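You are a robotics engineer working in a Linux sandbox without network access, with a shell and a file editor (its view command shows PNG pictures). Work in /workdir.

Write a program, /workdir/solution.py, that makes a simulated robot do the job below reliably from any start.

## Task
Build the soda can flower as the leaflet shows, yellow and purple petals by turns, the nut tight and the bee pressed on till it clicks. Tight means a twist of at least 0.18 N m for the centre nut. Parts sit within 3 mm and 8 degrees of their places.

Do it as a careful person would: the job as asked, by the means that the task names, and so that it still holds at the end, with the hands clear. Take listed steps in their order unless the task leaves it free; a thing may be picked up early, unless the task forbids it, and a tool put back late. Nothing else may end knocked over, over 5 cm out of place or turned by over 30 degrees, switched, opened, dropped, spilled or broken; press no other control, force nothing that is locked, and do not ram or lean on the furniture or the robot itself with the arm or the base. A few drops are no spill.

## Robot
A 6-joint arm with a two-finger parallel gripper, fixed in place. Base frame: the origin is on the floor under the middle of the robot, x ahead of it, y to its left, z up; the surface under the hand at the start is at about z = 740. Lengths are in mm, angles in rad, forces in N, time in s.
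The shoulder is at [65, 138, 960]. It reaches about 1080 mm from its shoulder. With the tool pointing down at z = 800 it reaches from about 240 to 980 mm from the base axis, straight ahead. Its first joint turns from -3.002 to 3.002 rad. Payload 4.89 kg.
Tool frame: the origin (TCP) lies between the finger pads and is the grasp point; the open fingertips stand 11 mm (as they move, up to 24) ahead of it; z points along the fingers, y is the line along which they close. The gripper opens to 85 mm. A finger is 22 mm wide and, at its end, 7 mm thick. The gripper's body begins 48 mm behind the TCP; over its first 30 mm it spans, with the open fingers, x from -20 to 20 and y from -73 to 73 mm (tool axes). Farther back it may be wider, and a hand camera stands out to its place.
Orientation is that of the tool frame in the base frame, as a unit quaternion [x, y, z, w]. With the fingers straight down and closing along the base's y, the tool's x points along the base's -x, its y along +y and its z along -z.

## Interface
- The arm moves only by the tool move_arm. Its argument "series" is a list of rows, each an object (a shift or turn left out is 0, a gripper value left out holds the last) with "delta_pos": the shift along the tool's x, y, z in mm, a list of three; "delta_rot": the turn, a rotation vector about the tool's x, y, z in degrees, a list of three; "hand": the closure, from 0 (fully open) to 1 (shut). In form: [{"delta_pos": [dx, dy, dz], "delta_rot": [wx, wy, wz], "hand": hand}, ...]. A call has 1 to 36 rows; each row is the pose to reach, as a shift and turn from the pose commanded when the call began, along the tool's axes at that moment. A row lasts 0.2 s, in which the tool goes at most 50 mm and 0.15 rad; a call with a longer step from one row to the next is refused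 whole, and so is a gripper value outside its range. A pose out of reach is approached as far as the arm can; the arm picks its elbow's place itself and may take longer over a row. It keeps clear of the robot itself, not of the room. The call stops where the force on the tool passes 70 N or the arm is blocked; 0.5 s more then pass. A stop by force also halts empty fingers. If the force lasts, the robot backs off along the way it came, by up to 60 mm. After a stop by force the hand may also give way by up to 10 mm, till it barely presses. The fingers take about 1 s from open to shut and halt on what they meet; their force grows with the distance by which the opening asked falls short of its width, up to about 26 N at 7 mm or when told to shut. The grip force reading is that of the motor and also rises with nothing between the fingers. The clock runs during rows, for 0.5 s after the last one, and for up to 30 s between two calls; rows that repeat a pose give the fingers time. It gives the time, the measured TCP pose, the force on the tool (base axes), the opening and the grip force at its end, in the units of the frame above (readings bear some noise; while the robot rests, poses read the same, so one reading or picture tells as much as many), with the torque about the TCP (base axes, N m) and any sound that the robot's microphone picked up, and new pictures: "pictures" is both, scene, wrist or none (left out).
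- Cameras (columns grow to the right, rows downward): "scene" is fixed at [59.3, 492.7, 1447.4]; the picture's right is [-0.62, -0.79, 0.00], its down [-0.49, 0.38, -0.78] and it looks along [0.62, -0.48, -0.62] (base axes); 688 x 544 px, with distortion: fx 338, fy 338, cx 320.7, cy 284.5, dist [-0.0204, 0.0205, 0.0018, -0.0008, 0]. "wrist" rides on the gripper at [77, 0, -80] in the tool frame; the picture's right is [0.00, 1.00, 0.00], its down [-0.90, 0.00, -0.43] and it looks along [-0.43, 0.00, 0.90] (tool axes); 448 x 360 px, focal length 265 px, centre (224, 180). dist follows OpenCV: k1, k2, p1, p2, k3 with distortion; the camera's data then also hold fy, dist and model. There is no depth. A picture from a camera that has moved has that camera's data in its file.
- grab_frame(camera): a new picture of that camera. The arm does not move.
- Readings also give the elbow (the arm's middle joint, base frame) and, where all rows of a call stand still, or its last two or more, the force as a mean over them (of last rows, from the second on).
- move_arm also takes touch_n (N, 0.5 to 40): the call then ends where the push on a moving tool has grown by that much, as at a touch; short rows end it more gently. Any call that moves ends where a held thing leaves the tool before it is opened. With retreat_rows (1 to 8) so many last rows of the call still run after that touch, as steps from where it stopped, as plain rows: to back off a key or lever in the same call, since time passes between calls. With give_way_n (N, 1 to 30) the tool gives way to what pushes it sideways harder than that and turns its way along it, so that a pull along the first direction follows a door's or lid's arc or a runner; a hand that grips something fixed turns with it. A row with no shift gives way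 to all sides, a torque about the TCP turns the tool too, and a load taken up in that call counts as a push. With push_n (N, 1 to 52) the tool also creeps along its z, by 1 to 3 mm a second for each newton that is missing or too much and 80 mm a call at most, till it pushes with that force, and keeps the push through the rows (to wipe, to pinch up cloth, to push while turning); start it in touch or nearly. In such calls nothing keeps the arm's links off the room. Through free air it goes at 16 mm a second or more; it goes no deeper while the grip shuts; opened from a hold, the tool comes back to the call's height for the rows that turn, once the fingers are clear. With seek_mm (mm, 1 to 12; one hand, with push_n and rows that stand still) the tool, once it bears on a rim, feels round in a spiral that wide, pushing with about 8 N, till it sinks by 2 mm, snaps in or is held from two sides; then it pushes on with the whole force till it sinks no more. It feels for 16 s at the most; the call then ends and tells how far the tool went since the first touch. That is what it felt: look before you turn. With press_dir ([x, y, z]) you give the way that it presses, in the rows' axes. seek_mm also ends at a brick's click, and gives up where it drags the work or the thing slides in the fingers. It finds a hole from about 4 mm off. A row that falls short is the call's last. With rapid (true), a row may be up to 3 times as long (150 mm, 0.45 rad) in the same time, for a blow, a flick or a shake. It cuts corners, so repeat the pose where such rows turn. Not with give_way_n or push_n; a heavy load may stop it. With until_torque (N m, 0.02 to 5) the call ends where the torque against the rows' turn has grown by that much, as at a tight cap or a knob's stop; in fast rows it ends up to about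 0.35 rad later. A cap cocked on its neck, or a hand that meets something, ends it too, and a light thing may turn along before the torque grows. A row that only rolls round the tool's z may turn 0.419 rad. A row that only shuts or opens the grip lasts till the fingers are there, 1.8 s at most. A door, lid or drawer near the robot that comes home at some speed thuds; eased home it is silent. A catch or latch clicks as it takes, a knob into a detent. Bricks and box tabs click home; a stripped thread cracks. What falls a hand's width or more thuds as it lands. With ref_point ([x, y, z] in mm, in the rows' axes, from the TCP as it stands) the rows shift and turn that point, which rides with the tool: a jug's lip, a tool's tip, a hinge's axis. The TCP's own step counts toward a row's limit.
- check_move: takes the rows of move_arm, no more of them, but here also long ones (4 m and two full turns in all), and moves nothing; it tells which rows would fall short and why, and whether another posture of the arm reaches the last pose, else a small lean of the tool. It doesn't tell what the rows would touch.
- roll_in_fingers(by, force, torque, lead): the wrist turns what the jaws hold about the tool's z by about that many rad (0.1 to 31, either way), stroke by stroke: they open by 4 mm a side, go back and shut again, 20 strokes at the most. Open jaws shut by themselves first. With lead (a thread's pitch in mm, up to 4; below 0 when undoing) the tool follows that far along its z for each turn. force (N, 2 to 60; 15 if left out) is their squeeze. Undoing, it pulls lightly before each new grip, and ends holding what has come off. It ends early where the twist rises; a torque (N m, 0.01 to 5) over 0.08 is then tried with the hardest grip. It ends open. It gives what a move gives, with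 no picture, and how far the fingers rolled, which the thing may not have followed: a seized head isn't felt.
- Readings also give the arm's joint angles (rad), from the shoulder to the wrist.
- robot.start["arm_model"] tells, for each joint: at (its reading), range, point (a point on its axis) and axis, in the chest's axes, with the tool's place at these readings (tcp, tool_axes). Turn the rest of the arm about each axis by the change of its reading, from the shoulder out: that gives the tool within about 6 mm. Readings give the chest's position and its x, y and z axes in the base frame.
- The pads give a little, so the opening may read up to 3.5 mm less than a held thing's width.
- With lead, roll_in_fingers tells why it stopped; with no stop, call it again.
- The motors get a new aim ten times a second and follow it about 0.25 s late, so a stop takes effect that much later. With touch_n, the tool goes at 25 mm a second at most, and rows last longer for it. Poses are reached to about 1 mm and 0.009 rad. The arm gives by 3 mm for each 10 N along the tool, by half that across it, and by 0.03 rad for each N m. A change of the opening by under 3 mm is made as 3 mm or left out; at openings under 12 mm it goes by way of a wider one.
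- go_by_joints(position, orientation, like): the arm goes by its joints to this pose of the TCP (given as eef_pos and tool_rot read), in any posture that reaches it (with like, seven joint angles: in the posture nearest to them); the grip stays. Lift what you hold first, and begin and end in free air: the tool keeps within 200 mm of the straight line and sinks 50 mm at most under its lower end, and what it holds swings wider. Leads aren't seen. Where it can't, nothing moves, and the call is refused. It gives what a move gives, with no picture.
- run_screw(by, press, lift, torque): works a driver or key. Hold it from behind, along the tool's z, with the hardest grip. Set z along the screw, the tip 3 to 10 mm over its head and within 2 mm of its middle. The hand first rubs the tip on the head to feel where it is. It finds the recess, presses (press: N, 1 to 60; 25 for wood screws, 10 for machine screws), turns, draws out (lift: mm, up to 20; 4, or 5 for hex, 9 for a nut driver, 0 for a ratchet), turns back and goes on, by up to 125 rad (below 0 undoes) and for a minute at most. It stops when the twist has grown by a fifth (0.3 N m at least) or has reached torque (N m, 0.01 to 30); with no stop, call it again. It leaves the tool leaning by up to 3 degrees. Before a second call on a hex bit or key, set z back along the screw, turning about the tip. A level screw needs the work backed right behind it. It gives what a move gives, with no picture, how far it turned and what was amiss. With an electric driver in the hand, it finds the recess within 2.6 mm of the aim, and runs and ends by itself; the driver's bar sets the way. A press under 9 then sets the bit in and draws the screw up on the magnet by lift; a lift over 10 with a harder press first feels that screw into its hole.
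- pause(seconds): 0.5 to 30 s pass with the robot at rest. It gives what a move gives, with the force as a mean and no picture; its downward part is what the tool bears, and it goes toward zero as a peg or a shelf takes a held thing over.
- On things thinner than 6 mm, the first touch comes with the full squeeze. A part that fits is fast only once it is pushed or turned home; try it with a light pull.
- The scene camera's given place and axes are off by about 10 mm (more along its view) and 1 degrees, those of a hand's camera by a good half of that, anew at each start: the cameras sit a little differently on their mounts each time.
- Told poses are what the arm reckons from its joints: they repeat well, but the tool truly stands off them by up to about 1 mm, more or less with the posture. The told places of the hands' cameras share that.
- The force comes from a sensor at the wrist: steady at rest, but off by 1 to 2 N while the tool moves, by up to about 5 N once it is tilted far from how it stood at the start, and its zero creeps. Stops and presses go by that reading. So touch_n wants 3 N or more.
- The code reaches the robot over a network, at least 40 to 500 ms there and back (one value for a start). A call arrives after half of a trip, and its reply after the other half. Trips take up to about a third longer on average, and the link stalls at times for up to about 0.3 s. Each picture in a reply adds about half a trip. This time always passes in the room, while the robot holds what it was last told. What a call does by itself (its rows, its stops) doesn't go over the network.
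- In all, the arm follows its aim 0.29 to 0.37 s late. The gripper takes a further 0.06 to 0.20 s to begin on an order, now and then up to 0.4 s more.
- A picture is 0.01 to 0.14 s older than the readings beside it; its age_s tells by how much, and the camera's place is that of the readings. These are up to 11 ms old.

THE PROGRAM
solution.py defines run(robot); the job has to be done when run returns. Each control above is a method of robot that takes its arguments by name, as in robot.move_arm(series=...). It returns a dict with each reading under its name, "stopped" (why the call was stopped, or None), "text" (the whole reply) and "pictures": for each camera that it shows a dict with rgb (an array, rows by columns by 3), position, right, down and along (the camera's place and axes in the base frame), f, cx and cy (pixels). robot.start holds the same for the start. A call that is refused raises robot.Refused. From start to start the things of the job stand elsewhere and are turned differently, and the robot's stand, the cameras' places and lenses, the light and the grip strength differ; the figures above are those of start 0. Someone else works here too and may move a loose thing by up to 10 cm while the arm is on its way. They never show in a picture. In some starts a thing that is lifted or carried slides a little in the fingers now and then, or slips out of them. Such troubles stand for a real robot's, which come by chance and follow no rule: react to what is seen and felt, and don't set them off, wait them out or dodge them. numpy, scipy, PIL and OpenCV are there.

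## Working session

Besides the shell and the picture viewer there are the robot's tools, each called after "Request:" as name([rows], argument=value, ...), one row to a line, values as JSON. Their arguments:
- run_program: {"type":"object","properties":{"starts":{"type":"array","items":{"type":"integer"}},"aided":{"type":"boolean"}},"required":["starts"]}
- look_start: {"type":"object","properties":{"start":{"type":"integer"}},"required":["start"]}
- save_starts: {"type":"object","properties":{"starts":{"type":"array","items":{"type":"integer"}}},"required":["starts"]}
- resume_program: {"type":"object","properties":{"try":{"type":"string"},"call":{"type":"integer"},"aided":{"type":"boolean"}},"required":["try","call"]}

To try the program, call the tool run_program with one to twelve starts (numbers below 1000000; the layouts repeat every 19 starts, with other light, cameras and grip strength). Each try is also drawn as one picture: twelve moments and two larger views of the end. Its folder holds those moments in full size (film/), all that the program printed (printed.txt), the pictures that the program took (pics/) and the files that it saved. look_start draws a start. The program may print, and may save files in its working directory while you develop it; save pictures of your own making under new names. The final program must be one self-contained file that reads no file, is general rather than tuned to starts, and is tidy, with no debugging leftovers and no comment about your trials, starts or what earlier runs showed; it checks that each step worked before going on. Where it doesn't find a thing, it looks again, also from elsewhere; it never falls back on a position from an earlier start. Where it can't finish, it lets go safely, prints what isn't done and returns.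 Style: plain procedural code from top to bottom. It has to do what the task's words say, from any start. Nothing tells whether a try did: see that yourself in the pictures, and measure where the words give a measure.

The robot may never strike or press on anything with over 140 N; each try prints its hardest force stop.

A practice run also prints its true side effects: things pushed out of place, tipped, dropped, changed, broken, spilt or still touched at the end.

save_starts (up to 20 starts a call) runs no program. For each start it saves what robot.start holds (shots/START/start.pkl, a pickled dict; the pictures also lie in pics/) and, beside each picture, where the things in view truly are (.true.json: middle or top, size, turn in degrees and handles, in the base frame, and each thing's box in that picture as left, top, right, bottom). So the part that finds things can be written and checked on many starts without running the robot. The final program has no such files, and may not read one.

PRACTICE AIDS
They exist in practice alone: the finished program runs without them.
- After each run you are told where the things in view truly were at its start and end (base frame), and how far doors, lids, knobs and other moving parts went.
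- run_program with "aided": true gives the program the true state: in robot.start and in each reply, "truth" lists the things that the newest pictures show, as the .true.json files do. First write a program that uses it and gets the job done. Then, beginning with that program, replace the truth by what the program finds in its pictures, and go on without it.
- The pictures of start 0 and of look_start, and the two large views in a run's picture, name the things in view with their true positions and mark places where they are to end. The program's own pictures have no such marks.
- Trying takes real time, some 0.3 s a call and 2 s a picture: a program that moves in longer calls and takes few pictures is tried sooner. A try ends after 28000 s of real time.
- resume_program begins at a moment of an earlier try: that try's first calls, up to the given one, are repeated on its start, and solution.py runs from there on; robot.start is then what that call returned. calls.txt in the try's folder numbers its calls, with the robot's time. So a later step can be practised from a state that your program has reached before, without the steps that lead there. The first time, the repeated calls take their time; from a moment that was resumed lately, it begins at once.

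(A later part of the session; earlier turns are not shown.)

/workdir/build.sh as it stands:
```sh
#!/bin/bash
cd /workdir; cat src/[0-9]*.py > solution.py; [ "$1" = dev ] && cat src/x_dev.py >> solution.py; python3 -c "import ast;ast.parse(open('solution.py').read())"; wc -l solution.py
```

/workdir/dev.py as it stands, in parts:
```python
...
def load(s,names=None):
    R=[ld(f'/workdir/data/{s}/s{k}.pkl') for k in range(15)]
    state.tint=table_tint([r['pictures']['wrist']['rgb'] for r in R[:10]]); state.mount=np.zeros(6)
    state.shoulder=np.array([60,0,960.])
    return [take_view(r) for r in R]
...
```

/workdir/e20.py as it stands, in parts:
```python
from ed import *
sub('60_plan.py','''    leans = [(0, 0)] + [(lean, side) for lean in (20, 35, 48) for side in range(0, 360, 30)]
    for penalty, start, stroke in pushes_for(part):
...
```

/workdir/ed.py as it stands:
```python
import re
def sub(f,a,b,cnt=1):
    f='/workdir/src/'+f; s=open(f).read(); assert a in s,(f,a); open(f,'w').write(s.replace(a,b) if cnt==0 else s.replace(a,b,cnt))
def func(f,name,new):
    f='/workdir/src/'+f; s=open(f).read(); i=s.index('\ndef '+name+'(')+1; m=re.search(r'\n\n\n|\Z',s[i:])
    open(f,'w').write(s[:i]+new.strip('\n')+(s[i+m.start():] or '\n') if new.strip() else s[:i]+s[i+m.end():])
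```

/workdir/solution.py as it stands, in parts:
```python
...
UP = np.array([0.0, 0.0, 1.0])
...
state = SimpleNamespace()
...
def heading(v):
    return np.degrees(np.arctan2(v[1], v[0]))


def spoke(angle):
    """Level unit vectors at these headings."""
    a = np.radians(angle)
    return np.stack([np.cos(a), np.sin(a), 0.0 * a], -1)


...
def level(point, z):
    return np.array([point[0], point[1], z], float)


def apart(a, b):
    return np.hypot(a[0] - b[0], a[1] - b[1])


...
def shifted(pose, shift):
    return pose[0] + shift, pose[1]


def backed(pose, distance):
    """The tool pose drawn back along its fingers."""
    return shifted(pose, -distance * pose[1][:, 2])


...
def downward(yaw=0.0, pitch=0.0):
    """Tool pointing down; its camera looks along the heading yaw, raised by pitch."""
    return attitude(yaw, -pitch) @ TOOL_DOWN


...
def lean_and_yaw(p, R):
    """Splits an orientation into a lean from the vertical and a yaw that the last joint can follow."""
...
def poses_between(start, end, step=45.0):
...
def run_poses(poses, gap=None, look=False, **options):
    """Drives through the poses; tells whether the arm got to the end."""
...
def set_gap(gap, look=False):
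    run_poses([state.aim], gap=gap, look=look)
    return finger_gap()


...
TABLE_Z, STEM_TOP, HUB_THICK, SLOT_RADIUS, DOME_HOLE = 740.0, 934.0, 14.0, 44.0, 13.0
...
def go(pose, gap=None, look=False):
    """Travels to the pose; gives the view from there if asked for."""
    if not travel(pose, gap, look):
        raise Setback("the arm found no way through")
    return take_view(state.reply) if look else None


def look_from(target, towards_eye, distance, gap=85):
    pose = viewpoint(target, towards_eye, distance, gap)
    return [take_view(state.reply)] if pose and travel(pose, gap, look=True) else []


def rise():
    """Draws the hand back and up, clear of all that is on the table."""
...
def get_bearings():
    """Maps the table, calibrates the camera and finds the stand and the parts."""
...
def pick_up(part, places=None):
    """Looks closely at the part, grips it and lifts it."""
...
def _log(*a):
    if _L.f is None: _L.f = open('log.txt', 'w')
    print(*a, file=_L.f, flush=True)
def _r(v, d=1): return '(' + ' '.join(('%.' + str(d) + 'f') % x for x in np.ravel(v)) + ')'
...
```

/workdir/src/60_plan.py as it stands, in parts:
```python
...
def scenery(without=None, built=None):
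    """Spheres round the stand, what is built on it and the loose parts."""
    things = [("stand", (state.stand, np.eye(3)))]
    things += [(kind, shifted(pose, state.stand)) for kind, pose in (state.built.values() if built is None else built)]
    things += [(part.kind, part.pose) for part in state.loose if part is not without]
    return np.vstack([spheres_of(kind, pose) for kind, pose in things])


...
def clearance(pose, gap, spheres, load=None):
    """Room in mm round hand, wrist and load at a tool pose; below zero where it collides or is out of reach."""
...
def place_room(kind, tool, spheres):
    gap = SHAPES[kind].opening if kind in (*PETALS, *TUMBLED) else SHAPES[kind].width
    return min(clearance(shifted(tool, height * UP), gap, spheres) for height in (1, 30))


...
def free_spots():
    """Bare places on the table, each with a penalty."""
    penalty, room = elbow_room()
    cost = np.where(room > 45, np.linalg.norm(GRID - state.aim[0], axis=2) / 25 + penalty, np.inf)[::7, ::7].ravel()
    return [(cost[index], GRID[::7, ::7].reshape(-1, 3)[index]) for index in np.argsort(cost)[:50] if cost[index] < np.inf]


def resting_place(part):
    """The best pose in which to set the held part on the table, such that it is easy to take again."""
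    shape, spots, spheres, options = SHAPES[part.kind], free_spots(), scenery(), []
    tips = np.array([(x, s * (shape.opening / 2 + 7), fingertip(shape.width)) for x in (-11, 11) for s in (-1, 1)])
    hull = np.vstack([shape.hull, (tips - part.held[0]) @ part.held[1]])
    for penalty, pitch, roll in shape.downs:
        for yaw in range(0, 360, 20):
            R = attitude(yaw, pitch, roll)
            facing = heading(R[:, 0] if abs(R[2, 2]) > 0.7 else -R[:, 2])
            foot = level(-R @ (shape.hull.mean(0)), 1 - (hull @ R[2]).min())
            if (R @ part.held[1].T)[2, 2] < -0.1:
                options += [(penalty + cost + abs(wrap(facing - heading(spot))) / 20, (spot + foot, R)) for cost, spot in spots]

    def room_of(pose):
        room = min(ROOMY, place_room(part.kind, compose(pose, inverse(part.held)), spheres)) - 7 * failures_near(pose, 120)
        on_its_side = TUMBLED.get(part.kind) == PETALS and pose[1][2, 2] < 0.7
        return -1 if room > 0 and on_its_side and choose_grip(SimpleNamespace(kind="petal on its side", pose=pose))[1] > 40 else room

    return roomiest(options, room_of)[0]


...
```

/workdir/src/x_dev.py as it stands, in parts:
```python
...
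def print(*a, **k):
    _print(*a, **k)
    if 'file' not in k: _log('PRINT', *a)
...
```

```bash
cd /workdir && for d in runs/0{22,23,25,33,35,61,62,66,68,69}_start*; do [ -f $d/log.txt ] && awk -v d=$(basename $d) '/^ pick/{pk=$0} /^    #/{ if ($0 ~ /left the tool/ || $0 ~ /held thing/) {print d, substr(pk,1,40), "|", substr(prev,5,50), "|", substr($0,5,62)} prev=$0}' $d/log.txt; done | cut -c1-175; python3 - <<'EOF'
import re,glob
for d in ['062_start57','069_start92','069_start94','023_start22']:
    L=open(f'/workdir/runs/{d}/log.txt').read().split('\n')
    print(d,[re.findall(r'nut\([^)]*\)[\d.]+',l) for l in L if l.startswith('  stock')])
EOF
```

```text
022_start1  pick leaves (843.6 -376.4 740.0)(82.1 - | #91 205s move  (843.4 -376.3 813.8) (-98 0 -0) F ( | #92 208s move  (828.6 -251.1 984.1) (-66 -0 -0) F (0.0 0.1 0.7
022_start16  pick dome (520.1 -510.1 740.0)(-0.0 -0. | #397 905s move  (519.6 -509.9 812.4) (-60 0 0) F ( | #398 906s move  (520.5 -510.3 823.2) (-60 0 0) F (0.1 -0.9 -0.
022_start6  pick spacer (431.1 -452.5 740.0)(0.0 -0 | #141 287s move  (431.5 -451.9 814.8) (-60 0 0) F ( | #142 289s move  (596.1 -284.5 926.7) (-36 0 -0) F (-0.6 -0.8 -
023_start20  pick yellow (540.5 339.2 752.7)(-157.3  | #223 502s move  (530.3 333.9 781.4) (-145 22 3) F  | #224 504s move  (525.2 331.4 796.8) (-145 22 3) F (1.1 0.7 -2.
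023_start21  pick calyx (856.0 -572.9 740.0)(60.2 -0 | #149 317s move  (849.7 -566.3 820.2) (-48 -20 -0)  | #150 318s move  (831.5 -400.3 900.7) (-45 -20 -0) F (0.2 -0.3 
023_start22  pick nut (431.9 -246.9 739.8)(0.0 -0.0  | #481 1063s move  (432.2 -246.2 766.8) (-48 0 -0) F | #482 1065s move  (432.2 -246.1 782.3) (-48 0 -0) F (-0.3 -0.1 
023_start26  pick dome (592.5 -283.3 740.1)(-0.0 -0. | #27 76s move  (594.1 -283.7 767.2) (-36 -0 0) F (- | #28 77s move  (594.0 -283.5 782.1) (-36 -0 0) F (0.2 0.6 -0.7)
023_start26  pick dome (585.7 -291.6 740.1)(-0.0 -0. | #398 876s move  (586.8 -292.7 769.4) (-36 -0 0) F  | #399 877s move  (586.5 -292.3 779.3) (-36 0 -0) F (-0.6 0.3 -0
023_start32  pick purple (799.5 296.4 752.8)(-4.5 22 | #333 744s move  (812.4 295.0 827.6) (-5 12 1) F (0 | #334 746s move  (803.4 291.8 968.9) (-5 12 1) F (0.1 -0.8 0.7)
023_start36  pick yellow (580.4 152.1 752.8)(150.0 2 | #252 547s move  (566.0 160.3 825.6) (150 22 -0) F  | #253 551s move  (622.5 58.6 1010.2) (68 2 -15) F (-0.8 0.8 -0.
025_start46  pick hub (596.4 -332.3 740.2)(7.6 -0.0  | #137 262s move  (596.6 -332.5 779.8) (-41 0 0) F ( | #138 263s move  (596.4 -332.2 796.0) (-41 0 -0) F (0.0 0.3 -0.
025_start46  pick purple (630.7 104.3 760.1)(-0.4 3. | #324 633s move  (700.7 -156.8 1059.8) (-8 1 -0) F  | #325 636s move  (407.6 -500.5 829.2) (-59 22 1) F (1.7 0.2 0.6
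033_start9  pick petal on its side (536.0 238.9 748 | #65 218s move  (442.4 -212.4 881.0) (-31 -10 48) F | #66 220s move  (416.2 -314.6 881.1) (-58 27 57) F (2.4 0.6 -0.
061_start24  pick leaves (782.8 -336.4 740.0)(8.3 0. | #61 148s move  (783.2 -336.8 813.7) (8 -0 -0) F (0 | #62 151s move  (799.7 -137.9 983.9) (4 0 -0) F (-0.1 1.0 0.4) 
062_start57  pick nut (540.5 60.8 739.9)(0.0 0.0 0.0 | #29 75s move  (539.7 60.0 816.0) (-12 0 -0) F (0.0 | #30 79s move  (347.4 231.9 873.3) (28 0 -0) F (0.2 0.3 0.0) g 
062_start57  pick petal on its side (529.5 224.8 746 | #963 2209s move  (539.1 245.3 812.5) (-116 -5 1) F | #964 2217s move  (391.2 -82.2 815.4) (109 71 55) F (-7.6 -2.7 
062_start68  pick yellow (352.6 122.2 751.4)(50.8 22 | #251 585s move  (473.7 -95.9 1059.8) (-40 -0 -0) F | #252 588s move  (439.6 -296.0 966.1) (-78 7 -6) F (0.3 -0.3 0.
066_start74  | #32 887s move  (748.1 -67.1 975.2) (-64 -13 1) F ( | #33 889s move  (702.2 -72.2 976.3) (-83 -8 1) F (0.8 0.1 -0.7)
068_start76  pick petal on its side (627.6 -214.8 74 | #691 1300s move  (630.2 -193.3 812.4) (-95 -3 -0)  | #692 1303s move  (582.7 -433.5 807.5) (-34 -2 -0) F (-0.4 1.4 
068_start86  pick yellow (604.8 -34.6 752.2)(125.3 2 | #170 398s move  (593.8 -19.2 796.8) (36 -0 -23) F  | #171 399s move  (593.7 -18.9 827.0) (36 -0 -23) F (-0.1 -0.2 -
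069_start91  pick petal on its side (512.9 -417.9 74 | #506 1156s move  (492.3 -405.3 812.6) (-31 -9 -0)  | #507 1160s move  (496.6 -405.8 815.4) (-78 37 26) F (-2.8 0.8 
069_start91  pick purple (505.8 -381.7 751.5)(-60.1  | #885 2114s move  (813.2 -71.2 970.8) (96 -1 0) F ( | #886 2116s move  (812.6 -115.6 975.5) (97 -1 -0) F (-0.5 1.1 -
069_start92  pick nut (467.3 -99.7 739.9)(0.0 0.0 0. | #674 1360s move  (467.7 -99.0 770.2) (-36 0 -0) F  | #675 1362s move  (467.1 -99.5 785.7) (-36 0 -0) F (-1.0 0.3 1.
069_start94  pick nut (513.0 57.5 739.9)(0.0 0.0 0.0 | #51 181s move  (512.6 58.0 816.0) (-12 -0 0) F (-0 | #52 185s move  (442.1 -194.8 879.7) (-30 -0 0) F (0.1 0.0 -0.1
069_start94  pick purple (801.4 118.6 752.6)(-144.8  | #595 1455s move  (792.4 101.2 829.2) (-35 15 23) F | #596 1458s move  (792.3 100.8 992.3) (-35 15 23) F (0.9 1.4 -0
062_start57 [['nut(540 67 740)0.63'], ['nut(540 61 740)0.94'], ['nut(340 260 740)0.81'], ['nut(340 260 740)0.79'], ['nut(340 260 740)0.81'], ['nut(340 260 740)0.79'], [], [], [], [], [], [], [], [], [], [], [], [], [], []]
069_start92 [['nut(470 -107 740)0.62'], ['nut(467 -100 740)0.80'], ['nut(467 -100 740)0.81'], ['nut(467 -100 740)0.81']]
069_start94 [['nut(515 59 740)0.77'], ['nut(513 58 740)0.93'], ['nut(457 -147 740)0.95'], ['nut(457 -147 740)0.94'], ['nut(456 -147 740)0.94'], ['nut(456 -147 740)0.95'], ['nut(457 -147 740)0.96'], ['nut(456 -147 740)0.96']]
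023_start22 [[], ['nut(552 -80 740)0.93'], ['nut(560 -78 740)0.93'], ['nut(432 -247 740)0.95'], ['nut(430 -253 740)0.96']]
```

```bash
cd /workdir && grep -n "STEP nut" runs/062_start57/log.txt runs/069_start92/log.txt; awk '/^STEP nut/{c++} c==1' runs/062_start57/log.txt | grep -vE "fit[0-9]" | head -50 | cut -c1-170; echo; awk '/^STEP nut/{c++} c==2' runs/069_start92/log.txt | grep -vE "fit[0-9]" | head -40 | grep -A12 thread | cut -c1-170
```

```text
runs/062_start57/log.txt:1336:STEP nut nut #774
runs/069_start92/log.txt:1170:STEP nut nut #669
runs/069_start92/log.txt:1213:STEP nut nut #694
STEP nut nut #774
 pick nut (340.2 259.9 739.8)(0.0 0.0 0.0)
    #775 1644s move  (339.1 259.3 830.7) (24 -0 0) F (0.3 0.0 0.2) g 44.0 PIC 
  recheck 0.88 
    #776 1645s move  (337.3 259.7 829.6) (24 0 0) F (0.4 -0.7 0.3) g 44.0  
    #777 1647s move  (337.6 259.0 792.1) (24 0 0) F (0.3 -0.3 0.1) g 44.0 PIC 
  recheck 0.84 
    #778 1649s move T (336.9 258.7 769.5) (24 0 0) F (0.6 0.0 0.2) g 44.0  
    #779 1650s move  (337.0 258.7 769.6) (24 -0 0) F (0.4 0.1 0.3) g 27.8  
    #780 1652s move  (337.2 258.4 785.3) (24 0 0) F (0.2 0.1 -0.2) g 27.8  
    #781 1654s move  (336.9 258.8 815.8) (24 0 0) F (0.6 -0.4 0.0) g 27.8  
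 thread
    #782 1658s move  (679.5 -22.8 986.2) (-18 -0 0) F (-0.1 -0.1 0.2) g 27.8  
    #783 1660s move  (679.4 -22.7 986.3) (-18 -0 0) F (0.1 -0.2 0.5) g 27.8 PIC 
  held before (-0.2 0.0 29.8)(-24.2 -0.0 -0.1)
  held after  (0.6 0.0 30.1)(-24.2 0.6 -0.4) 0.65 0.61
  track True (642.8 -8.7 878.7)(39.7 0.0 0.0) 
  stem (-0.5 0.1 194.0)
    #784 1661s move  (641.4 -9.8 978.3) (-18 -1 0) F (0.5 -0.3 0.1) g 27.8  
    #785 1662s move  (642.0 -8.9 972.6) (-18 -1 0) F (0.4 -0.5 0.3) g 27.8  
    #786 1664s move  (641.5 -8.9 967.0) (-18 -1 0) F (0.2 -0.3 0.2) g 27.8  
    #787 1666s move  (642.8 -9.2 966.5) (-18 -1 0) F (0.2 -0.3 0.2) g 27.8  
    #788 1668s move  (642.8 -8.6 966.6) (-18 -1 0) F (1.0 -0.5 -0.3) g 27.8  
    #789 1670s move  (642.4 -8.6 966.7) (-18 -1 0) F (1.0 -0.4 0.3) g 27.8  
    #790 1672s move T (642.6 -8.6 963.5) (-18 -1 0) F (-0.2 -0.4 0.2) g 27.8  stopped in row 3: the force on the tool changed by as much as was asked; the commanded pose 
    #791 1673s move  (642.6 -8.8 978.1) (-18 -1 -0) F (0.5 0.2 0.2) g 27.8  
    #792 1675s move  (680.9 -21.1 986.5) (-18 -1 -0) F (0.2 -0.2 0.0) g 27.8  
    #793 1676s move  (680.8 -21.0 986.5) (-18 -1 -0) F (0.2 -0.1 -0.2) g 27.8 PIC 
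  held after  (0.6 0.0 30.1)(-24.2 0.6 -0.4) 0.62 0.61
  track True (642.8 -8.6 878.8)(38.7 0.0 0.0) 
  stem (-0.5 0.1 194.0)
    #794 1677s move  (641.2 -8.5 977.7) (-18 -1 -0) F (0.8 -0.4 0.4) g 27.8  
    #795 1678s move  (641.4 -8.6 972.8) (-18 -1 -0) F (-0.1 0.0 0.1) g 27.8  
    #796 1680s move  (641.0 -8.3 966.5) (-18 -1 -0) F (-0.3 -0.4 0.6) g 27.8  
    #797 1682s move  (641.5 -8.2 966.5) (-18 -1 -0) F (0.9 -0.1 0.2) g 27.8  
    #798 1684s move T (642.1 -8.2 963.6) (-18 -1 -0) F (0.3 -0.4 0.7) g 27.8  stopped in row 3: the force on the tool changed by as much as was asked; the commanded pose 
    #799 1686s move  (640.9 -8.3 977.9) (-18 -1 0) F (0.7 -0.4 -0.1) g 27.8  
    #800 1687s move  (680.4 -21.7 986.4) (-18 -1 0) F (0.6 0.0 -0.4) g 27.8  
    #801 1688s move  (680.5 -21.7 986.4) (-18 -1 0) F (0.6 0.1 -0.2) g 27.8 PIC 
  held after  (0.6 0.0 30.1)(-24.2 0.6 -0.4) 0.57 0.61
  track True (642.9 -8.7 878.7)(39.9 0.0 0.0) 
  stem (-0.6 0.2 194.0)
    #802 1690s move  (643.7 -9.2 978.1) (-18 -1 0) F (1.0 -0.4 -0.1) g 27.8  
    #803 1691s move  (643.5 -9.2 972.2) (-18 -1 0) F (0.5 0.1 0.9) g 27.8  
    #804 1693s move  (643.6 -9.4 966.9) (-18 -1 0) F (0.2 0.2 0.3) g 27.8  
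    #805 1695s move  (643.3 -8.2 966.6) (-18 -1 0) F (0.5 0.0 0.6) g 27.8  
    #806 1697s move  (643.6 -9.0 966.6) (-18 -1 0) F (0.4 0.2 0.4) g 27.8  
    #807 1698s move T (643.6 -9.1 963.4) (-18 -1 0) F (0.6 -0.4 0.4) g 27.8  stopped in row 3: the force on the tool changed by as much as was asked; the commanded pose n
    #808 1700s move  (643.9 -9.0 977.9) (-18 -0 0) F (0.5 0.0 -0.4) g 27.8  
    #809 1701s move  (680.9 -21.5 986.2) (-18 -0 0) F (-0.1 0.1 -0.1) g 27.8  

 thread
    #702 1425s move  (648.5 -256.0 987.0) (-42 -0 0) F (-1.0 0.4 1.5) g 26.0  
    #703 1426s move  (648.5 -256.0 987.2) (-42 -0 0) F (-1.1 0.4 1.8) g 26.0 PIC 
  held before (0.2 0.0 30.6)(35.9 -0.3 0.1)
  held after  (0.2 0.2 30.6)(35.9 -0.5 -0.0) 0.87 0.87
  track True (619.4 -228.3 879.0)(0.9 0.0 0.0) 
  stem (-0.3 0.2 194.0)
    #704 1428s move  (618.3 -228.2 978.8) (-42 0 -0) F (-1.2 -0.3 0.9) g 26.0  
    #705 1429s move  (618.9 -228.4 973.7) (-42 0 -0) F (-2.0 0.7 1.7) g 26.0  
    #706 1431s move  (619.3 -228.9 967.3) (-43 0 -0) F (-1.3 0.1 1.0) g 26.0  
    #707 1433s move  (619.0 -227.9 967.3) (-43 0 -0) F (-1.5 0.5 1.5) g 26.0  
    #708 1435s move  (618.9 -228.5 967.3) (-43 0 -0) F (-1.5 0.3 1.2) g 26.0  
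    #709 1437s move  (619.1 -228.3 967.4) (-43 0 -0) F (-1.9 0.4 1.3) g 26.0  
```

```bash
cd /workdir && cat src/30_vision.py
```

```text
# ---------------------------------------------------------------- pictures

# Colours as (log red/green, log blue/green, log green), each relative to the table top.
PALETTE = {
    "table": [(0.0, 0.0, 0.1), (0.0, -0.01, -0.35), (0.01, -0.01, -0.8)],
    "white": [(0.11, 0.11, 0.3)],
    "grey": [(0.125, 0.08, -0.15), (0.12, 0.08, -0.5)],
    "wood": [(0.25, -0.17, 0.15), (0.17, -0.06, 0.25), (0.31, -0.33, -0.3), (0.2, -0.42, -0.45)],
    "yellow": [(0.2, -1.2, -0.1), (0.13, -0.62, 0.25)],
    "green": [(-0.62, -0.46, -0.2), (-0.4, -0.25, -0.9), (-0.3, -0.27, 0.0)],
    "purple": [(0.45, 0.65, -0.85), (0.3, 0.42, 0.0)],
    "brown": [(0.35, 0.0, -0.85), (0.25, 0.05, -0.7), (0.26, -0.05, -1.2)],
    "clay": [(0.62, -0.3, -0.2)],
    "black": [(0.12, 0.08, -1.55)],
}
FLAGS = {name: 1 << index for index, name in enumerate([*PALETTE, "dark", "hidden"])}
HIDDEN = FLAGS["hidden"]


def log_colours(rgb):
    red, green, blue = cv2.split(np.log(rgb.astype(np.float32) + 12))
    return cv2.merge([red - green, blue - green, green])


def table_tint(pictures):
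    """The commonest greenish tint in the pictures."""
    tints = np.concatenate([log_colours(rgb[:220:4, ::4]).reshape(-1, 3)[:, :2] for rgb in pictures])
    tint = np.median(tints[(tints[:, 0] < 0) & (tints[:, 1] < 0.05)], 0)
    return np.median(tints[np.linalg.norm(tints - tint, axis=1) < 0.06], 0)


def colour_labels(rgb):
    """Flags each pixel with its nearest colour, and as dark where it is darker than all round it."""
    colours = log_colours(cv2.GaussianBlur(rgb, (0, 0), 0.6))
    colours[..., :2] -= state.tint
    table = np.hypot(colours[..., 0], colours[..., 1]) < 0.06
    colours[..., 2] -= np.percentile(colours[table, 2], 60) if table.sum() > 500 else np.log(170)
    scale = np.float32([1.0, 0.6, 0.25])
    samples = np.float32([sample for name in PALETTE for sample in PALETTE[name]]) * scale
    owner = np.uint16([FLAGS[name] for name in PALETTE for _ in PALETTE[name]])
    nearness = (colours * scale).reshape(-1, 3) @ samples.T - (samples ** 2).sum(1) / 2
    light = cv2.GaussianBlur(rgb.max(2), (0, 0), 0.6)
    dark = light < 0.68 * cv2.morphologyEx(light, cv2.MORPH_CLOSE, disc(13))
    return owner[nearness.argmax(1)].reshape(rgb.shape[:2]) | np.uint16(FLAGS["dark"]) * dark


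def take_view(reply):
    """The wrist picture of a reply, with its colour labels and the pose of tool and camera."""
    picture = reply["pictures"]["wrist"]
    told = np.column_stack([picture["right"], picture["down"], picture["along"]])
    view = SimpleNamespace(p=np.array(reply["eef_pos"], float), R=Rotation.from_matrix(told @ CAMERA_AXES.T).as_matrix(),
                           gap=reply["finger_gap"], f=picture["f"], middle=np.array([picture["cx"], picture["cy"]]),
                           smooth=cv2.GaussianBlur(picture["rgb"].astype(np.float32), (0, 0), 0.7),
                           labels=colour_labels(picture["rgb"]))
    place_camera(view, state.mount)
    half, tip = view.gap / 2, fingertip(view.gap)
    for side in (-1, 1):
        corners = [(x, side * y, z) for x in (-12, 12) for y, z in
                   [(half - 0.7, tip + 1), (half + 8.5, tip + 1), (half + 20, tip - 50), (half - 0.7, tip - 50)]]
        pixels = np.round(project(view, view.p + np.array(corners) @ view.R.T)).astype(np.int32)
        cv2.fillConvexPoly(view.labels, cv2.convexHull(pixels), HIDDEN)
    view.labels[[0, -1]] = view.labels[:, [0, -1]] = HIDDEN
    return view


def place_camera(view, mount):
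    """Sets the view's camera by the mount's error: a shift and a turn in the camera's own axes."""
    axes = view.R @ CAMERA_AXES
    view.eye = view.p + view.R @ CAMERA_AT + axes @ mount[:3]
    view.axes = axes @ turn(mount[3:])


def in_hand(view):
    """The view in the tool's frame, for measuring what the fingers hold."""
    return SimpleNamespace(**{**vars(view), "eye": (view.eye - view.p) @ view.R, "axes": view.R.T @ view.axes})


def without_wood(view):
    """The view with the colour of wood taken out, so that light and shade on wood make no edges."""
    wooden = among(view.labels, "wood")
    wood = unit(np.median(view.smooth[wooden], 0)) if wooden.any() else np.zeros(3)
    return SimpleNamespace(**{**vars(view), "smooth": np.float32(view.smooth - (view.smooth @ wood)[..., None] * wood)})


def project(view, points):
    local = (points - view.eye) @ view.axes
    return view.middle + view.f * local[..., :2] / np.maximum(local[..., 2:], 1.0)


def on_level(view, pixels, z):
    """Where the lines of sight through these pixels meet the height z."""
    rays = np.insert((pixels - view.middle) / view.f, 2, 1.0, axis=-1) @ view.axes.T
    return view.eye + rays * (z - view.eye[2]) / np.minimum(rays[..., 2:], -0.05)


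def labels_at(view, points):
    pixels = (project(view, points) + 0.5).astype(np.int32)
    rows, columns = view.labels.shape
    return view.labels[pixels[..., 1].clip(0, rows - 1), pixels[..., 0].clip(0, columns - 1)]


def among(labels, names):
    return labels & sum(FLAGS[name] for name in names.split()) > 0


def disc(radius):
    return cv2.getStructuringElement(cv2.MORPH_ELLIPSE, (2 * radius + 1, 2 * radius + 1))


def blobs(view, names, z, least, most):
    """Middles of the patches of these colours that cover so many square mm at the height z."""
    mask = cv2.morphologyEx(among(view.labels, names).astype(np.uint8), cv2.MORPH_OPEN, np.ones((2, 2), np.uint8))
    found = []
    for contour in cv2.findContours(mask, cv2.RETR_LIST, cv2.CHAIN_APPROX_SIMPLE)[0]:
        if len(contour) > 2 and cv2.contourArea(contour, oriented=True) < 0:
            rim = on_level(view, cv2.convexHull(contour)[:, 0].astype(float), z)
            moments = cv2.moments(rim[:, :2].astype(np.float32))
            if least < moments["m00"] < most:
                found.append([moments["m10"] / moments["m00"], moments["m01"] / moments["m00"], z])
    return found


# ---------------------------------------------------------------- fitting shapes to pictures

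def colour_match(marks, positions, rotations, views):
    """For each pose, how well every group of marked points shows its colours: 0 to 1."""
    score = np.ones(len(positions))
    for points, names in marks:
        world = points @ rotations.transpose(0, 2, 1) + positions[:, None]
        labels = np.concatenate([labels_at(view, world) for view in views], 1)
        seen = np.maximum((labels != HIDDEN).sum(1), 0.5 * len(points))
        score *= 0.03 + 0.97 * among(labels, names).sum(1) / seen
    return score ** (1 / len(marks))


def pose_match(marks, pose, views):
    return colour_match(marks, pose[0][None], pose[1][None], views)[0]


def search_pose(marks, guesses, views, spread, frame=np.eye(3), tries=160):
    """Random search round the best guess; spread holds three shifts and three turns in the frame's axes."""
    positions, rotations = np.array([g[0] for g in guesses]), np.array([g[1] for g in guesses])
    best = colour_match(marks, positions, rotations, views).argmax()
    p, R = positions[best], rotations[best]
    random = np.random.default_rng(0)
    for share in (1.0, 0.7, 0.45, 0.3, 0.18):
        steps = random.normal(size=(tries, 6)) * spread * share
        steps[0] = 0
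        steps = (steps.reshape(-1, 3) @ frame.T).reshape(-1, 6)
        scores = colour_match(marks, p + steps[:, :3], turn(steps[:, 3:]) @ R, views)
        step = steps[scores >= max(np.sort(scores)[-8], scores.max() - 0.04)].mean(0)
        p, R = p + step[:3], turn(step[3:]) @ R
    return pose_match(marks, (p, R), views), (p, R)


def edge_match(curve, positions, rotations, views):
    """For each pose, how well edges near the curve run along it; directions are complex numbers, squared to drop their sense."""
    score = np.zeros(len(positions))
    for view in views:
        across = ((cv2.Sobel(view.smooth, -1, 1, 0) + 1j * cv2.Sobel(view.smooth, -1, 0, 1)) ** 2).sum(2)
        across = gaussian_filter(across / (abs(across) + 80 ** 2) * (view.labels != HIDDEN), 2)
        here, ahead = (project(view, points @ rotations.transpose(0, 2, 1) + positions[:, None]) @ [1, 1j]
                       for points in (curve[0], curve[0] + curve[1]))
        found = across[(here.imag + 0.5).astype(int).clip(0, len(across) - 1), (here.real + 0.5).astype(int).clip(0, len(across.T) - 1)]
        score -= (found * np.exp(-2j * np.angle(ahead - here))).real.mean(1)
    return score / len(views)


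def edges_near(view, points, tangents, reach):
    """The strongest edge within reach pixels across each point: its pixel, normal and weight."""
    pixels = project(view, points)
    normals = unit(project(view, points + 0.1 * tangents) - pixels)[:, ::-1] * [-1, 1]
    steps = np.arange(-reach - 1, reach + 1.01, 0.25)
    grid = (pixels[:, None] + normals[:, None] * steps[:, None]).astype(np.float32)
    profile = cv2.remap(view.smooth, grid[..., 0], grid[..., 1], cv2.INTER_CUBIC)
    slope, steps = np.linalg.norm(profile[:, 8:] - profile[:, :-8], axis=2), steps[4:-4]
    peak = (slope * np.exp(-(steps / reach) ** 2 / 2)).argmax(1)
    strength = slope[np.arange(len(peak)), peak]
    crest = (abs(steps - steps[peak][:, None]) <= 1) * np.maximum(slope - 0.6 * strength[:, None], 0) + 1e-9
    offset = (crest * steps).sum(1) / crest.sum(1)
    weight = np.clip((strength - 8) / 35, 0, 1) * (abs(steps[peak]) < reach)
    return pixels + normals * offset[:, None], normals, weight


def brightening(view, points):
    """How many pixels below these points the picture turns from dark to light."""
    steps = np.arange(-3, 3.01, 0.1)
    grid = (project(view, points)[:, None] + steps[:, None] * [0, 1]).astype(np.float32)
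    slope = np.gradient(cv2.remap(view.smooth, grid[..., 0], grid[..., 1], cv2.INTER_CUBIC).mean((0, 2)))
    peak = np.where(abs(steps) < 1.5, slope, -np.inf).argmax()
    crest = np.maximum(slope - slope[peak] / 2, 0) * (abs(steps - steps[peak]) < 1.2)
    return crest @ steps / (crest.sum() + 1e-9)


def visible_outline(outline, pose, view):
    """Points and tangents of the outline, in the base frame, that the fingers leave in view."""
    p, R = pose
    points, tangents = outline(R.T @ (view.eye - p))
    points, tangents = points @ R.T + p, tangents @ R.T
    seen = labels_at(view, points) != HIDDEN
    return points[seen], tangents[seen]


def fit_pose(outline, guess, views, spread, frame=np.eye(3), reaches=(4, 3, 2, 1.5)):
    """Fits the outline to the edges in the views; gives the share of it that lies on an edge, and the pose."""
    prior = np.kron(np.eye(2), frame) * spread
    x, pose, share = np.zeros(6), guess, 0.0
    for reach in reaches:
        rows, errors, weights = [], [], []
        for view in views:
            points, tangents = visible_outline(outline, pose, view)
            if len(points):
                pixels, normals, weight = edges_near(view, points, tangents, reach)
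                here = project(view, points)
                pull = np.stack([((project(view, points + 0.01 * e) - here) * normals).sum(1) * 100 for e in np.eye(3)], 1)
                rows.append(np.hstack([pull, np.radians(np.cross(points - pose[0], pull))]) @ prior)
                errors.append(((pixels - here) * normals).sum(1))
                weights.append(weight)
        if sum(map(len, rows)) < 12:
            return 0.0, guess
        rows, weights = np.vstack(rows), np.concatenate(weights)
        targets = np.concatenate(errors) + rows @ x
        for scale in (reach / 2, reach / 3, reach / 4, reach / 4):
            trust = weights / (1 + ((targets - rows @ x) / scale) ** 2)
            x = np.linalg.solve(rows.T * trust @ rows + np.eye(6), rows.T @ (trust * targets))
        step = prior @ x
        pose = guess[0] + step[:3], turn(step[3:]) @ guess[1]
        share = np.mean((abs(targets - rows @ x) < 0.9) & (weights > 0.15))
    return share, pose


def edge_share(outline, pose, views):
    """How much of the outline lies on edges in the views, at this very pose."""
    return fit_pose(outline, pose, views, [0.3] * 6, reaches=(1.5,))[0]
```

```bash
cd /workdir
cat > e21.py <<'EOF'
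from ed import *
sub('60_plan.py','''    return min(clearance(shifted(tool, height * UP), gap, spheres) for height in (1, 30))
''','''    return min(clearance(pose, gap, spheres) for pose in (shifted(tool, UP), shifted(tool, 30 * UP), backed(tool, 20), backed(tool, 40)))
''')
sub('60_plan.py','free_spots(), scenery(), []','free_spots(), scenery() + [0, 0, 0, 10], []')
EOF
python3 e21.py; cat > src/x_exp13.py <<'EOF'

def build():
    get_bearings()
    rng = np.random.default_rng(int(state.stand[0] * 10))
    for kind in ('bee', 'nut', 'dome', 'leaves', 'calyx'):
        try:
            part = [p for p in state.loose if p.kind == kind][0]
            pick_up(part)
            spot = free_spots()[0][1]
            h = rng.uniform(70, 230); way = spoke(rng.uniform(0, 360))
            R = downward(heading(spot), 78) if kind == 'nut' else downward(lean_and_yaw(*state.aim)[1])
            if kind == 'nut': h = rng.uniform(90, 140)
            go((spot + h * UP + 24 * UP - 70 * way, R))
            state.load = None
            run_poses(poses_between(state.aim, (spot + h * UP + 24 * UP + 50 * way, R), 30), gap=85)
            _log('DROP', kind, _r(spot), round(h))
            look_from(spot, UP - 0.2 * spoke(heading(spot)), 380)
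            T = [t for t in state.reply.get('truth', []) if kind[:3] in t['name'] and apart(t['centre'], spot) < 330]
            _log('TRUTH', kind, T)
            if not T: continue
            T = min(T, key=lambda t: apart(t['centre'], spot)); c = np.array(T['centre'])
            part.pose = level(c, TABLE_Z), np.eye(3); state.loose.append(part)
            if kind in ('bee', 'nut') or T.get('tilt', 0) > 20:
                for side in (0, 90, 180, 270): look_from(c, UP + 0.7 * spoke(side + 20), 170)
        except Setback as e:
            _log('FAILED', kind, e); state.load = None; set_gap(85); rise()
EOF
./build.sh dev && cat src/x_exp13.py >> solution.py; python3 - <<'EOF'
import json,glob
t=json.load(open(glob.glob('/workdir/shots/*/pics/*scene.true.json')[0]))
t=t if isinstance(t,list) else t.get('things',t)
print([x['name'] for x in t]); print(t[1])
EOF
```

```text
2139 solution.py
['stem stand', 'bamboo spacer', 'collar with leaves', 'bamboo spacer', 'collar with leaves', 'bamboo spacer', 'five-pointed calyx', 'slotted hub', 'can bottom dome', 'yellow petal', 'yellow petal', 'yellow petal', 'yellow petal', 'yellow petal', 'purple petal', 'purple petal']
{'name': 'bamboo spacer', 'centre': [508.0, -329.0, 748.0], 'size': [17.0, 17.0, 16.0], 'yaw': -118.0, 'tilt': 0, 'foot_top_z': [740.0, 756.0], 'box': [357, 209, 362, 215]}
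```

Request:
run_program(starts=[0,1,3,6,8,12,13,15], aided=true)

```text
start 0: the program ran to its end; ended at 186 s after 77 calls; force stops 0; side effects: none; picture: runs/070_start0/film.png
truly, at the start (base frame, mm): stem stand middle [643.0, -8.0, 837.0], turned 180.0 degrees; bamboo spacer middle [499.0, -87.0, 748.0], turned 174.0 degrees; collar with leaves middle [671.0, -193.0, 747.0], turned 175.0 degrees; bamboo spacer middle [621.0, -293.0, 748.0], turned -22.0 degrees; collar with leaves middle [786.0, -262.0, 747.0], turned -2.0 degrees; bamboo spacer middle [648.0, -128.0, 748.0], turned -71.0 degrees; five-pointed calyx middle [726.0, -428.0, 748.0], turned -70.0 degrees; slotted hub middle [498.0, -240.0, 753.0], turned -83.0 degrees; can bottom dome middle [488.0, -353.0, 748.0], turned 68.0 degrees; yellow petal middle [484.0, 287.0, 761.0], turned 16.0 degrees; yellow petal middle [495.0, 246.0, 761.0], turned 16.0 degrees; yellow petal middle [506.0, 206.0, 761.0], turned 16.0 degrees; yellow petal middle [518.0, 165.0, 761.0], turned 16.0 degrees; yellow petal middle [529.0, 125.0, 761.0], turned 16.0 degrees; purple petal middle [862.0, 261.0, 743.0], turned -27.0 degrees; purple petal middle [679.0, 247.0, 761.0], turned 0.0 degrees
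truly, at the end (base frame, mm): stem stand middle [643.0, -8.0, 837.0], turned 180.0 degrees; bamboo spacer middle [499.0, -87.0, 748.0], turned 174.0 degrees; collar with leaves middle [671.0, -193.0, 747.0], turned 175.0 degrees; bamboo spacer middle [621.0, -293.0, 748.0], turned -22.0 degrees; collar with leaves middle [553.0, -540.0, 747.0], turned -16.0 degrees; bamboo spacer middle [648.0, -128.0, 748.0], turned -71.0 degrees; five-pointed calyx middle [545.0, -369.0, 748.0], turned -72.0 degrees; slotted hub middle [498.0, -240.0, 753.0], turned -83.0 degrees; can bottom dome middle [343.0, -482.0, 748.0], turned 65.0 degrees; yellow petal middle [484.0, 287.0, 761.0], turned 16.0 degrees; yellow petal middle [495.0, 246.0, 761.0], turned 16.0 degrees; yellow petal middle [506.0, 206.0, 761.0], turned 16.0 degrees; yellow petal middle [518.0, 165.0, 761.0], turned 16.0 degrees; yellow petal middle [529.0, 125.0, 761.0], turned 16.0 degrees; purple petal middle [862.0, 261.0, 743.0], turned -27.0 degrees; purple petal middle [679.0, 247.0, 761.0], turned 0.0 degrees
The flower is built.
calls 77 time 185.7

start 1: the program ran to its end; ended at 169 s after 73 calls; force stops 0; side effects: none; picture: runs/070_start1/film.png
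truly, at the start (base frame, mm): stem stand middle [757.0, 24.0, 837.0], turned -44.0 degrees; bamboo spacer middle [787.0, -355.0, 748.0], turned -134.0 degrees; collar with leaves middle [830.0, -212.0, 747.0], turned -102.0 degrees; bamboo spacer middle [627.0, -75.0, 748.0], turned -7.0 degrees; collar with leaves middle [843.0, -377.0, 747.0], turned 82.0 degrees; bamboo spacer middle [520.0, -80.0, 748.0], turned 44.0 degrees; five-pointed calyx middle [992.0, -243.0, 748.0], turned 144.0 degrees; slotted hub middle [682.0, -197.0, 753.0], turned 86.0 degrees; can bottom dome middle [695.0, -339.0, 748.0], turned -79.0 degrees; yellow petal middle [640.0, 404.0, 754.0], turned -154.0 degrees; yellow petal middle [512.0, 327.0, 743.0], turned -158.0 degrees; yellow petal middle [654.0, 305.0, 761.0], turned 0.0 degrees; yellow petal middle [654.0, 263.0, 761.0], turned 0.0 degrees; yellow petal middle [542.0, 172.0, 743.0], turned 158.0 degrees; purple petal middle [812.0, 340.0, 761.0], turned -4.0 degrees; purple petal middle [809.0, 298.0, 761.0], turned -4.0 degrees
truly, at the end (base frame, mm): 
The flower is built.
calls 73 time 169.0

start 3: the program ran to its end; ended at 170 s after 72 calls; force stops 0; side effects: none; picture: runs/070_start3/film.png
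truly, at the start (base frame, mm): stem stand middle [695.0, -50.0, 837.0], turned -74.0 degrees; bamboo spacer middle [508.0, -329.0, 748.0], turned -118.0 degrees; collar with leaves middle [651.0, -455.0, 747.0], turned 82.0 degrees; bamboo spacer middle [506.0, -58.0, 748.0], turned 46.0 degrees; collar with leaves middle [908.0, -336.0, 747.0], turned 131.0 degrees; bamboo spacer middle [406.0, -132.0, 748.0], turned -35.0 degrees; five-pointed calyx middle [747.0, -381.0, 748.0], turned -133.0 degrees; slotted hub middle [617.0, -233.0, 753.0], turned -58.0 degrees; can bottom dome middle [521.0, -413.0, 748.0], turned 66.0 degrees; yellow petal middle [475.0, 252.0, 743.0], turned -159.0 degrees; yellow petal middle [604.0, 247.0, 761.0], turned 0.0 degrees; yellow petal middle [604.0, 205.0, 761.0], turned 0.0 degrees; yellow petal middle [429.0, 196.0, 743.0], turned 179.0 degrees; yellow petal middle [504.0, 68.0, 743.0], turned 4.0 degrees; purple petal middle [767.0, 284.0, 761.0], turned -1.0 degrees; purple petal middle [766.0, 242.0, 761.0], turned -1.0 degrees
truly, at the end (base frame, mm): stem stand middle [695.0, -50.0, 837.0], turned -74.0 degrees; bamboo spacer middle [508.0, -329.0, 748.0], turned -118.0 degrees; collar with leaves middle [647.0, -365.0, 747.0], turned 81.0 degrees; bamboo spacer middle [506.0, -58.0, 748.0], turned 46.0 degrees; collar with leaves middle [908.0, -336.0, 747.0], turned 131.0 degrees; bamboo spacer middle [406.0, -132.0, 748.0], turned -35.0 degrees; five-pointed calyx middle [468.0, -572.0, 748.0], turned -139.0 degrees; slotted hub middle [617.0, -233.0, 753.0], turned -58.0 degrees; can bottom dome middle [407.0, -399.0, 748.0], turned -20.0 degrees; yellow petal middle [475.0, 252.0, 743.0], turned -159.0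 degrees; yellow petal middle [604.0, 247.0, 761.0], turned 0.0 degrees; yellow petal middle [604.0, 205.0, 761.0], turned 0.0 degrees; yellow petal middle [429.0, 196.0, 743.0], turned 179.0 degrees; yellow petal middle [504.0, 68.0, 743.0], turned 4.0 degrees; purple petal middle [767.0, 284.0, 761.0], turned -1.0 degrees; purple petal middle [766.0, 242.0, 761.0], turned -1.0 degrees
The flower is built.
calls 72 time 170.0

start 6: the program ran to its end; ended at 156 s after 74 calls; force stops 0; side effects: none; picture: runs/070_start6/film.png
truly, at the start (base frame, mm): stem stand middle [648.0, -180.0, 837.0], turned 92.0 degrees; bamboo spacer middle [561.0, -431.0, 748.0], turned -9.0 degrees; collar with leaves middle [722.0, -337.0, 747.0], turned -89.0 degrees; bamboo spacer middle [427.0, -166.0, 748.0], turned -77.0 degrees; collar with leaves middle [856.0, -370.0, 747.0], turned -79.0 degrees; bamboo spacer middle [528.0, -159.0, 748.0], turned -115.0 degrees; five-pointed calyx middle [635.0, -533.0, 748.0], turned -90.0 degrees; slotted hub middle [553.0, -340.0, 753.0], turned -11.0 degrees; can bottom dome middle [436.0, -252.0, 748.0], turned -75.0 degrees; yellow petal middle [558.0, 257.0, 761.0], turned 1.0 degrees; yellow petal middle [559.0, 215.0, 761.0], turned 1.0 degrees; yellow petal middle [560.0, 173.0, 761.0], turned 1.0 degrees; yellow petal middle [575.0, -1.0, 743.0], turned 98.0 degrees; yellow petal middle [561.0, 89.0, 761.0], turned 1.0 degrees; purple petal middle [722.0, 270.0, 743.0], turned 173.0 degrees; purple petal middle [679.0, 197.0, 761.0], turned 0.0 degrees
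truly, at the end (base frame, mm): stem stand middle [648.0, -180.0, 837.0], turned 92.0 degrees; bamboo spacer middle [561.0, -431.0, 748.0], turned -9.0 degrees; collar with leaves middle [460.0, -585.0, 747.0], turned -66.0 degrees; collar with leaves middle [856.0, -370.0, 747.0], turned -79.0 degrees; bamboo spacer middle [528.0, -159.0, 748.0], turned -115.0 degrees; five-pointed calyx middle [356.0, -482.0, 748.0], turned -94.0 degrees; slotted hub middle [553.0, -340.0, 753.0], turned -11.0 degrees; can bottom dome middle [432.0, -420.0, 748.0], turned 47.0 degrees; purple petal middle [679.0, 113.0, 761.0], turned 0.0 degrees; purple petal middle [656.0, -17.0, 743.0], turned -74.0 degrees; bee cap middle [313.0, -518.0, 754.0], turned -146.0 degrees; bee pick middle [517.0, -625.0, 794.0], turned -90.0 degrees; pick holder middle [517.0, -622.0, 755.0], turned -90.0 degrees; coir block middle [517.0, -695.0, 772.0], turned -90.0 degrees
The flower is built.
calls 74 time 156.3

start 8: the program ran to its end; ended at 182 s after 73 calls; force stops 0; side effects: none; picture: runs/070_start8/film.png
truly, at the start (base frame, mm): stem stand middle [657.0, -150.0, 837.0], turned 91.0 degrees; bamboo spacer middle [450.0, -165.0, 748.0], turned 148.0 degrees; collar with leaves middle [792.0, -527.0, 747.0], turned -162.0 degrees; bamboo spacer middle [500.0, -326.0, 748.0], turned -83.0 degrees; collar with leaves middle [839.0, -411.0, 747.0], turned 0.0 degrees; bamboo spacer middle [377.0, -300.0, 748.0], turned 44.0 degrees; five-pointed calyx middle [563.0, -500.0, 748.0], turned -82.0 degrees; slotted hub middle [597.0, -332.0, 753.0], turned -100.0 degrees; can bottom dome middle [408.0, -79.0, 748.0], turned 156.0 degrees; yellow petal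 middle [376.0, 196.0, 743.0], turned 142.0 degrees; yellow petal middle [554.0, 197.0, 761.0], turned 0.0 degrees; yellow petal middle [457.0, 203.0, 743.0], turned 91.0 degrees; yellow petal middle [554.0, 113.0, 761.0], turned 0.0 degrees; yellow petal middle [447.0, 35.0, 743.0], turned -62.0 degrees; purple petal middle [663.0, 230.0, 761.0], turned 0.0 degrees; purple petal middle [663.0, 188.0, 761.0], turned 0.0 degrees
truly, at the end (base frame, mm): stem stand middle [657.0, -150.0, 837.0], turned 91.0 degrees; bamboo spacer middle [450.0, -165.0, 748.0], turned 148.0 degrees; collar with leaves middle [454.0, -639.0, 754.0], turned -175.0 degrees; bamboo spacer middle [500.0, -326.0, 748.0], turned -83.0 degrees; collar with leaves middle [839.0, -411.0, 747.0], turned 0.0 degrees; bamboo spacer middle [377.0, -300.0, 748.0], turned 44.0 degrees; five-pointed calyx middle [214.0, -379.0, 748.0], turned 86.0 degrees; slotted hub middle [597.0, -332.0, 753.0], turned -100.0 degrees; can bottom dome middle [457.0, -457.0, 748.0], turned 161.0 degrees; yellow petal middle [376.0, 196.0, 743.0], turned 142.0 degrees; yellow petal middle [554.0, 197.0, 761.0], turned 0.0 degrees; yellow petal middle [457.0, 203.0, 743.0], turned 91.0 degrees; yellow petal middle [554.0, 113.0, 761.0], turned 0.0 degrees; yellow petal middle [447.0, 35.0, 743.0], turned -62.0 degrees; purple petal middle [663.0, 230.0, 761.0], turned 0.0 degrees; purple petal middle [663.0, 188.0, 761.0], turned 0.0 degrees
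The flower is built.
calls 73 time 182.1

start 12: the program ran to its end; ended at 185 s after 77 calls; force stops 0; side effects: none; picture: runs/070_start12/film.png
truly, at the start (base frame, mm): stem stand middle [725.0, 13.0, 837.0], turned 23.0 degrees; bamboo spacer middle [645.0, -253.0, 748.0], turned -40.0 degrees; collar with leaves middle [776.0, -326.0, 747.0], turned 88.0 degrees; bamboo spacer middle [821.0, -152.0, 748.0], turned 17.0 degrees; collar with leaves middle [964.0, -188.0, 747.0], turned 65.0 degrees; bamboo spacer middle [554.0, -182.0, 748.0], turned -169.0 degrees; five-pointed calyx middle [473.0, -121.0, 748.0], turned -79.0 degrees; slotted hub middle [667.0, -162.0, 753.0], turned -175.0 degrees; can bottom dome middle [890.0, -345.0, 748.0], turned 157.0 degrees; yellow petal middle [647.0, 408.0, 761.0], turned -9.0 degrees; yellow petal middle [640.0, 367.0, 761.0], turned -9.0 degrees; yellow petal middle [633.0, 325.0, 761.0], turned -9.0 degrees; yellow petal middle [627.0, 284.0, 761.0], turned -9.0 degrees; yellow petal middle [507.0, 116.0, 743.0], turned 114.0 degrees; purple petal middle [795.0, 378.0, 761.0], turned 1.0 degrees; purple petal middle [796.0, 336.0, 761.0], turned 1.0 degrees
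truly, at the end (base frame, mm): 
The flower is built.
calls 77 time 185.3

start 13: the program ran to its end; ended at 165 s after 69 calls; force stops 0; side effects: none; picture: runs/070_start13/film.png
truly, at the start (base frame, mm): stem stand middle [593.0, -90.0, 837.0], turned -91.0 degrees; bamboo spacer middle [519.0, -244.0, 748.0], turned 126.0 degrees; collar with leaves middle [791.0, -408.0, 747.0], turned 34.0 degrees; bamboo spacer middle [735.0, -298.0, 748.0], turned -164.0 degrees; collar with leaves middle [725.0, -112.0, 747.0], turned 73.0 degrees; bamboo spacer middle [626.0, -188.0, 748.0], turned 58.0 degrees; five-pointed calyx middle [351.0, -252.0, 748.0], turned -98.0 degrees; slotted hub middle [609.0, -270.0, 753.0], turned -90.0 degrees; can bottom dome middle [570.0, -398.0, 748.0], turned -125.0 degrees; yellow petal middle [452.0, 268.0, 743.0], turned -115.0 degrees; yellow petal middle [564.0, 264.0, 761.0], turned 5.0 degrees; yellow petal middle [567.0, 222.0, 761.0], turned 5.0 degrees; yellow petal middle [571.0, 181.0, 761.0], turned 5.0 degrees; yellow petal middle [360.0, 7.0, 743.0], turned -14.0 degrees; purple petal middle [829.0, 294.0, 743.0], turned -4.0 degrees; purple petal middle [714.0, 195.0, 761.0], turned -13.0 degrees
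truly, at the end (base frame, mm): 
The flower is built.
calls 69 time 164.8

start 15: the program ran to its end; ended at 168 s after 67 calls; force stops 0; side effects: none; picture: runs/070_start15/film.png
truly, at the start (base frame, mm): stem stand middle [769.0, -92.0, 837.0], turned 162.0 degrees; bamboo spacer middle [563.0, -534.0, 748.0], turned -121.0 degrees; collar with leaves middle [604.0, -272.0, 747.0], turned -85.0 degrees; bamboo spacer middle [654.0, -349.0, 748.0], turned 44.0 degrees; collar with leaves middle [813.0, -238.0, 747.0], turned 178.0 degrees; bamboo spacer middle [571.0, -64.0, 748.0], turned 6.0 degrees; five-pointed calyx middle [795.0, -489.0, 748.0], turned -149.0 degrees; slotted hub middle [742.0, -333.0, 753.0], turned -97.0 degrees; can bottom dome middle [410.0, -308.0, 748.0], turned 30.0 degrees; yellow petal middle [446.0, 119.0, 743.0], turned 18.0 degrees; yellow petal middle [654.0, 197.0, 761.0], turned 0.0 degrees; yellow petal middle [654.0, 155.0, 761.0], turned 0.0 degrees; yellow petal middle [654.0, 113.0, 761.0], turned 0.0 degrees; yellow petal middle [654.0, 71.0, 761.0], turned 0.0 degrees; purple petal middle [799.0, 224.0, 761.0], turned -13.0 degrees; purple petal middle [790.0, 183.0, 761.0], turned -13.0 degrees
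truly, at the end (base frame, mm): 
The flower is built.
calls 67 time 167.4
```

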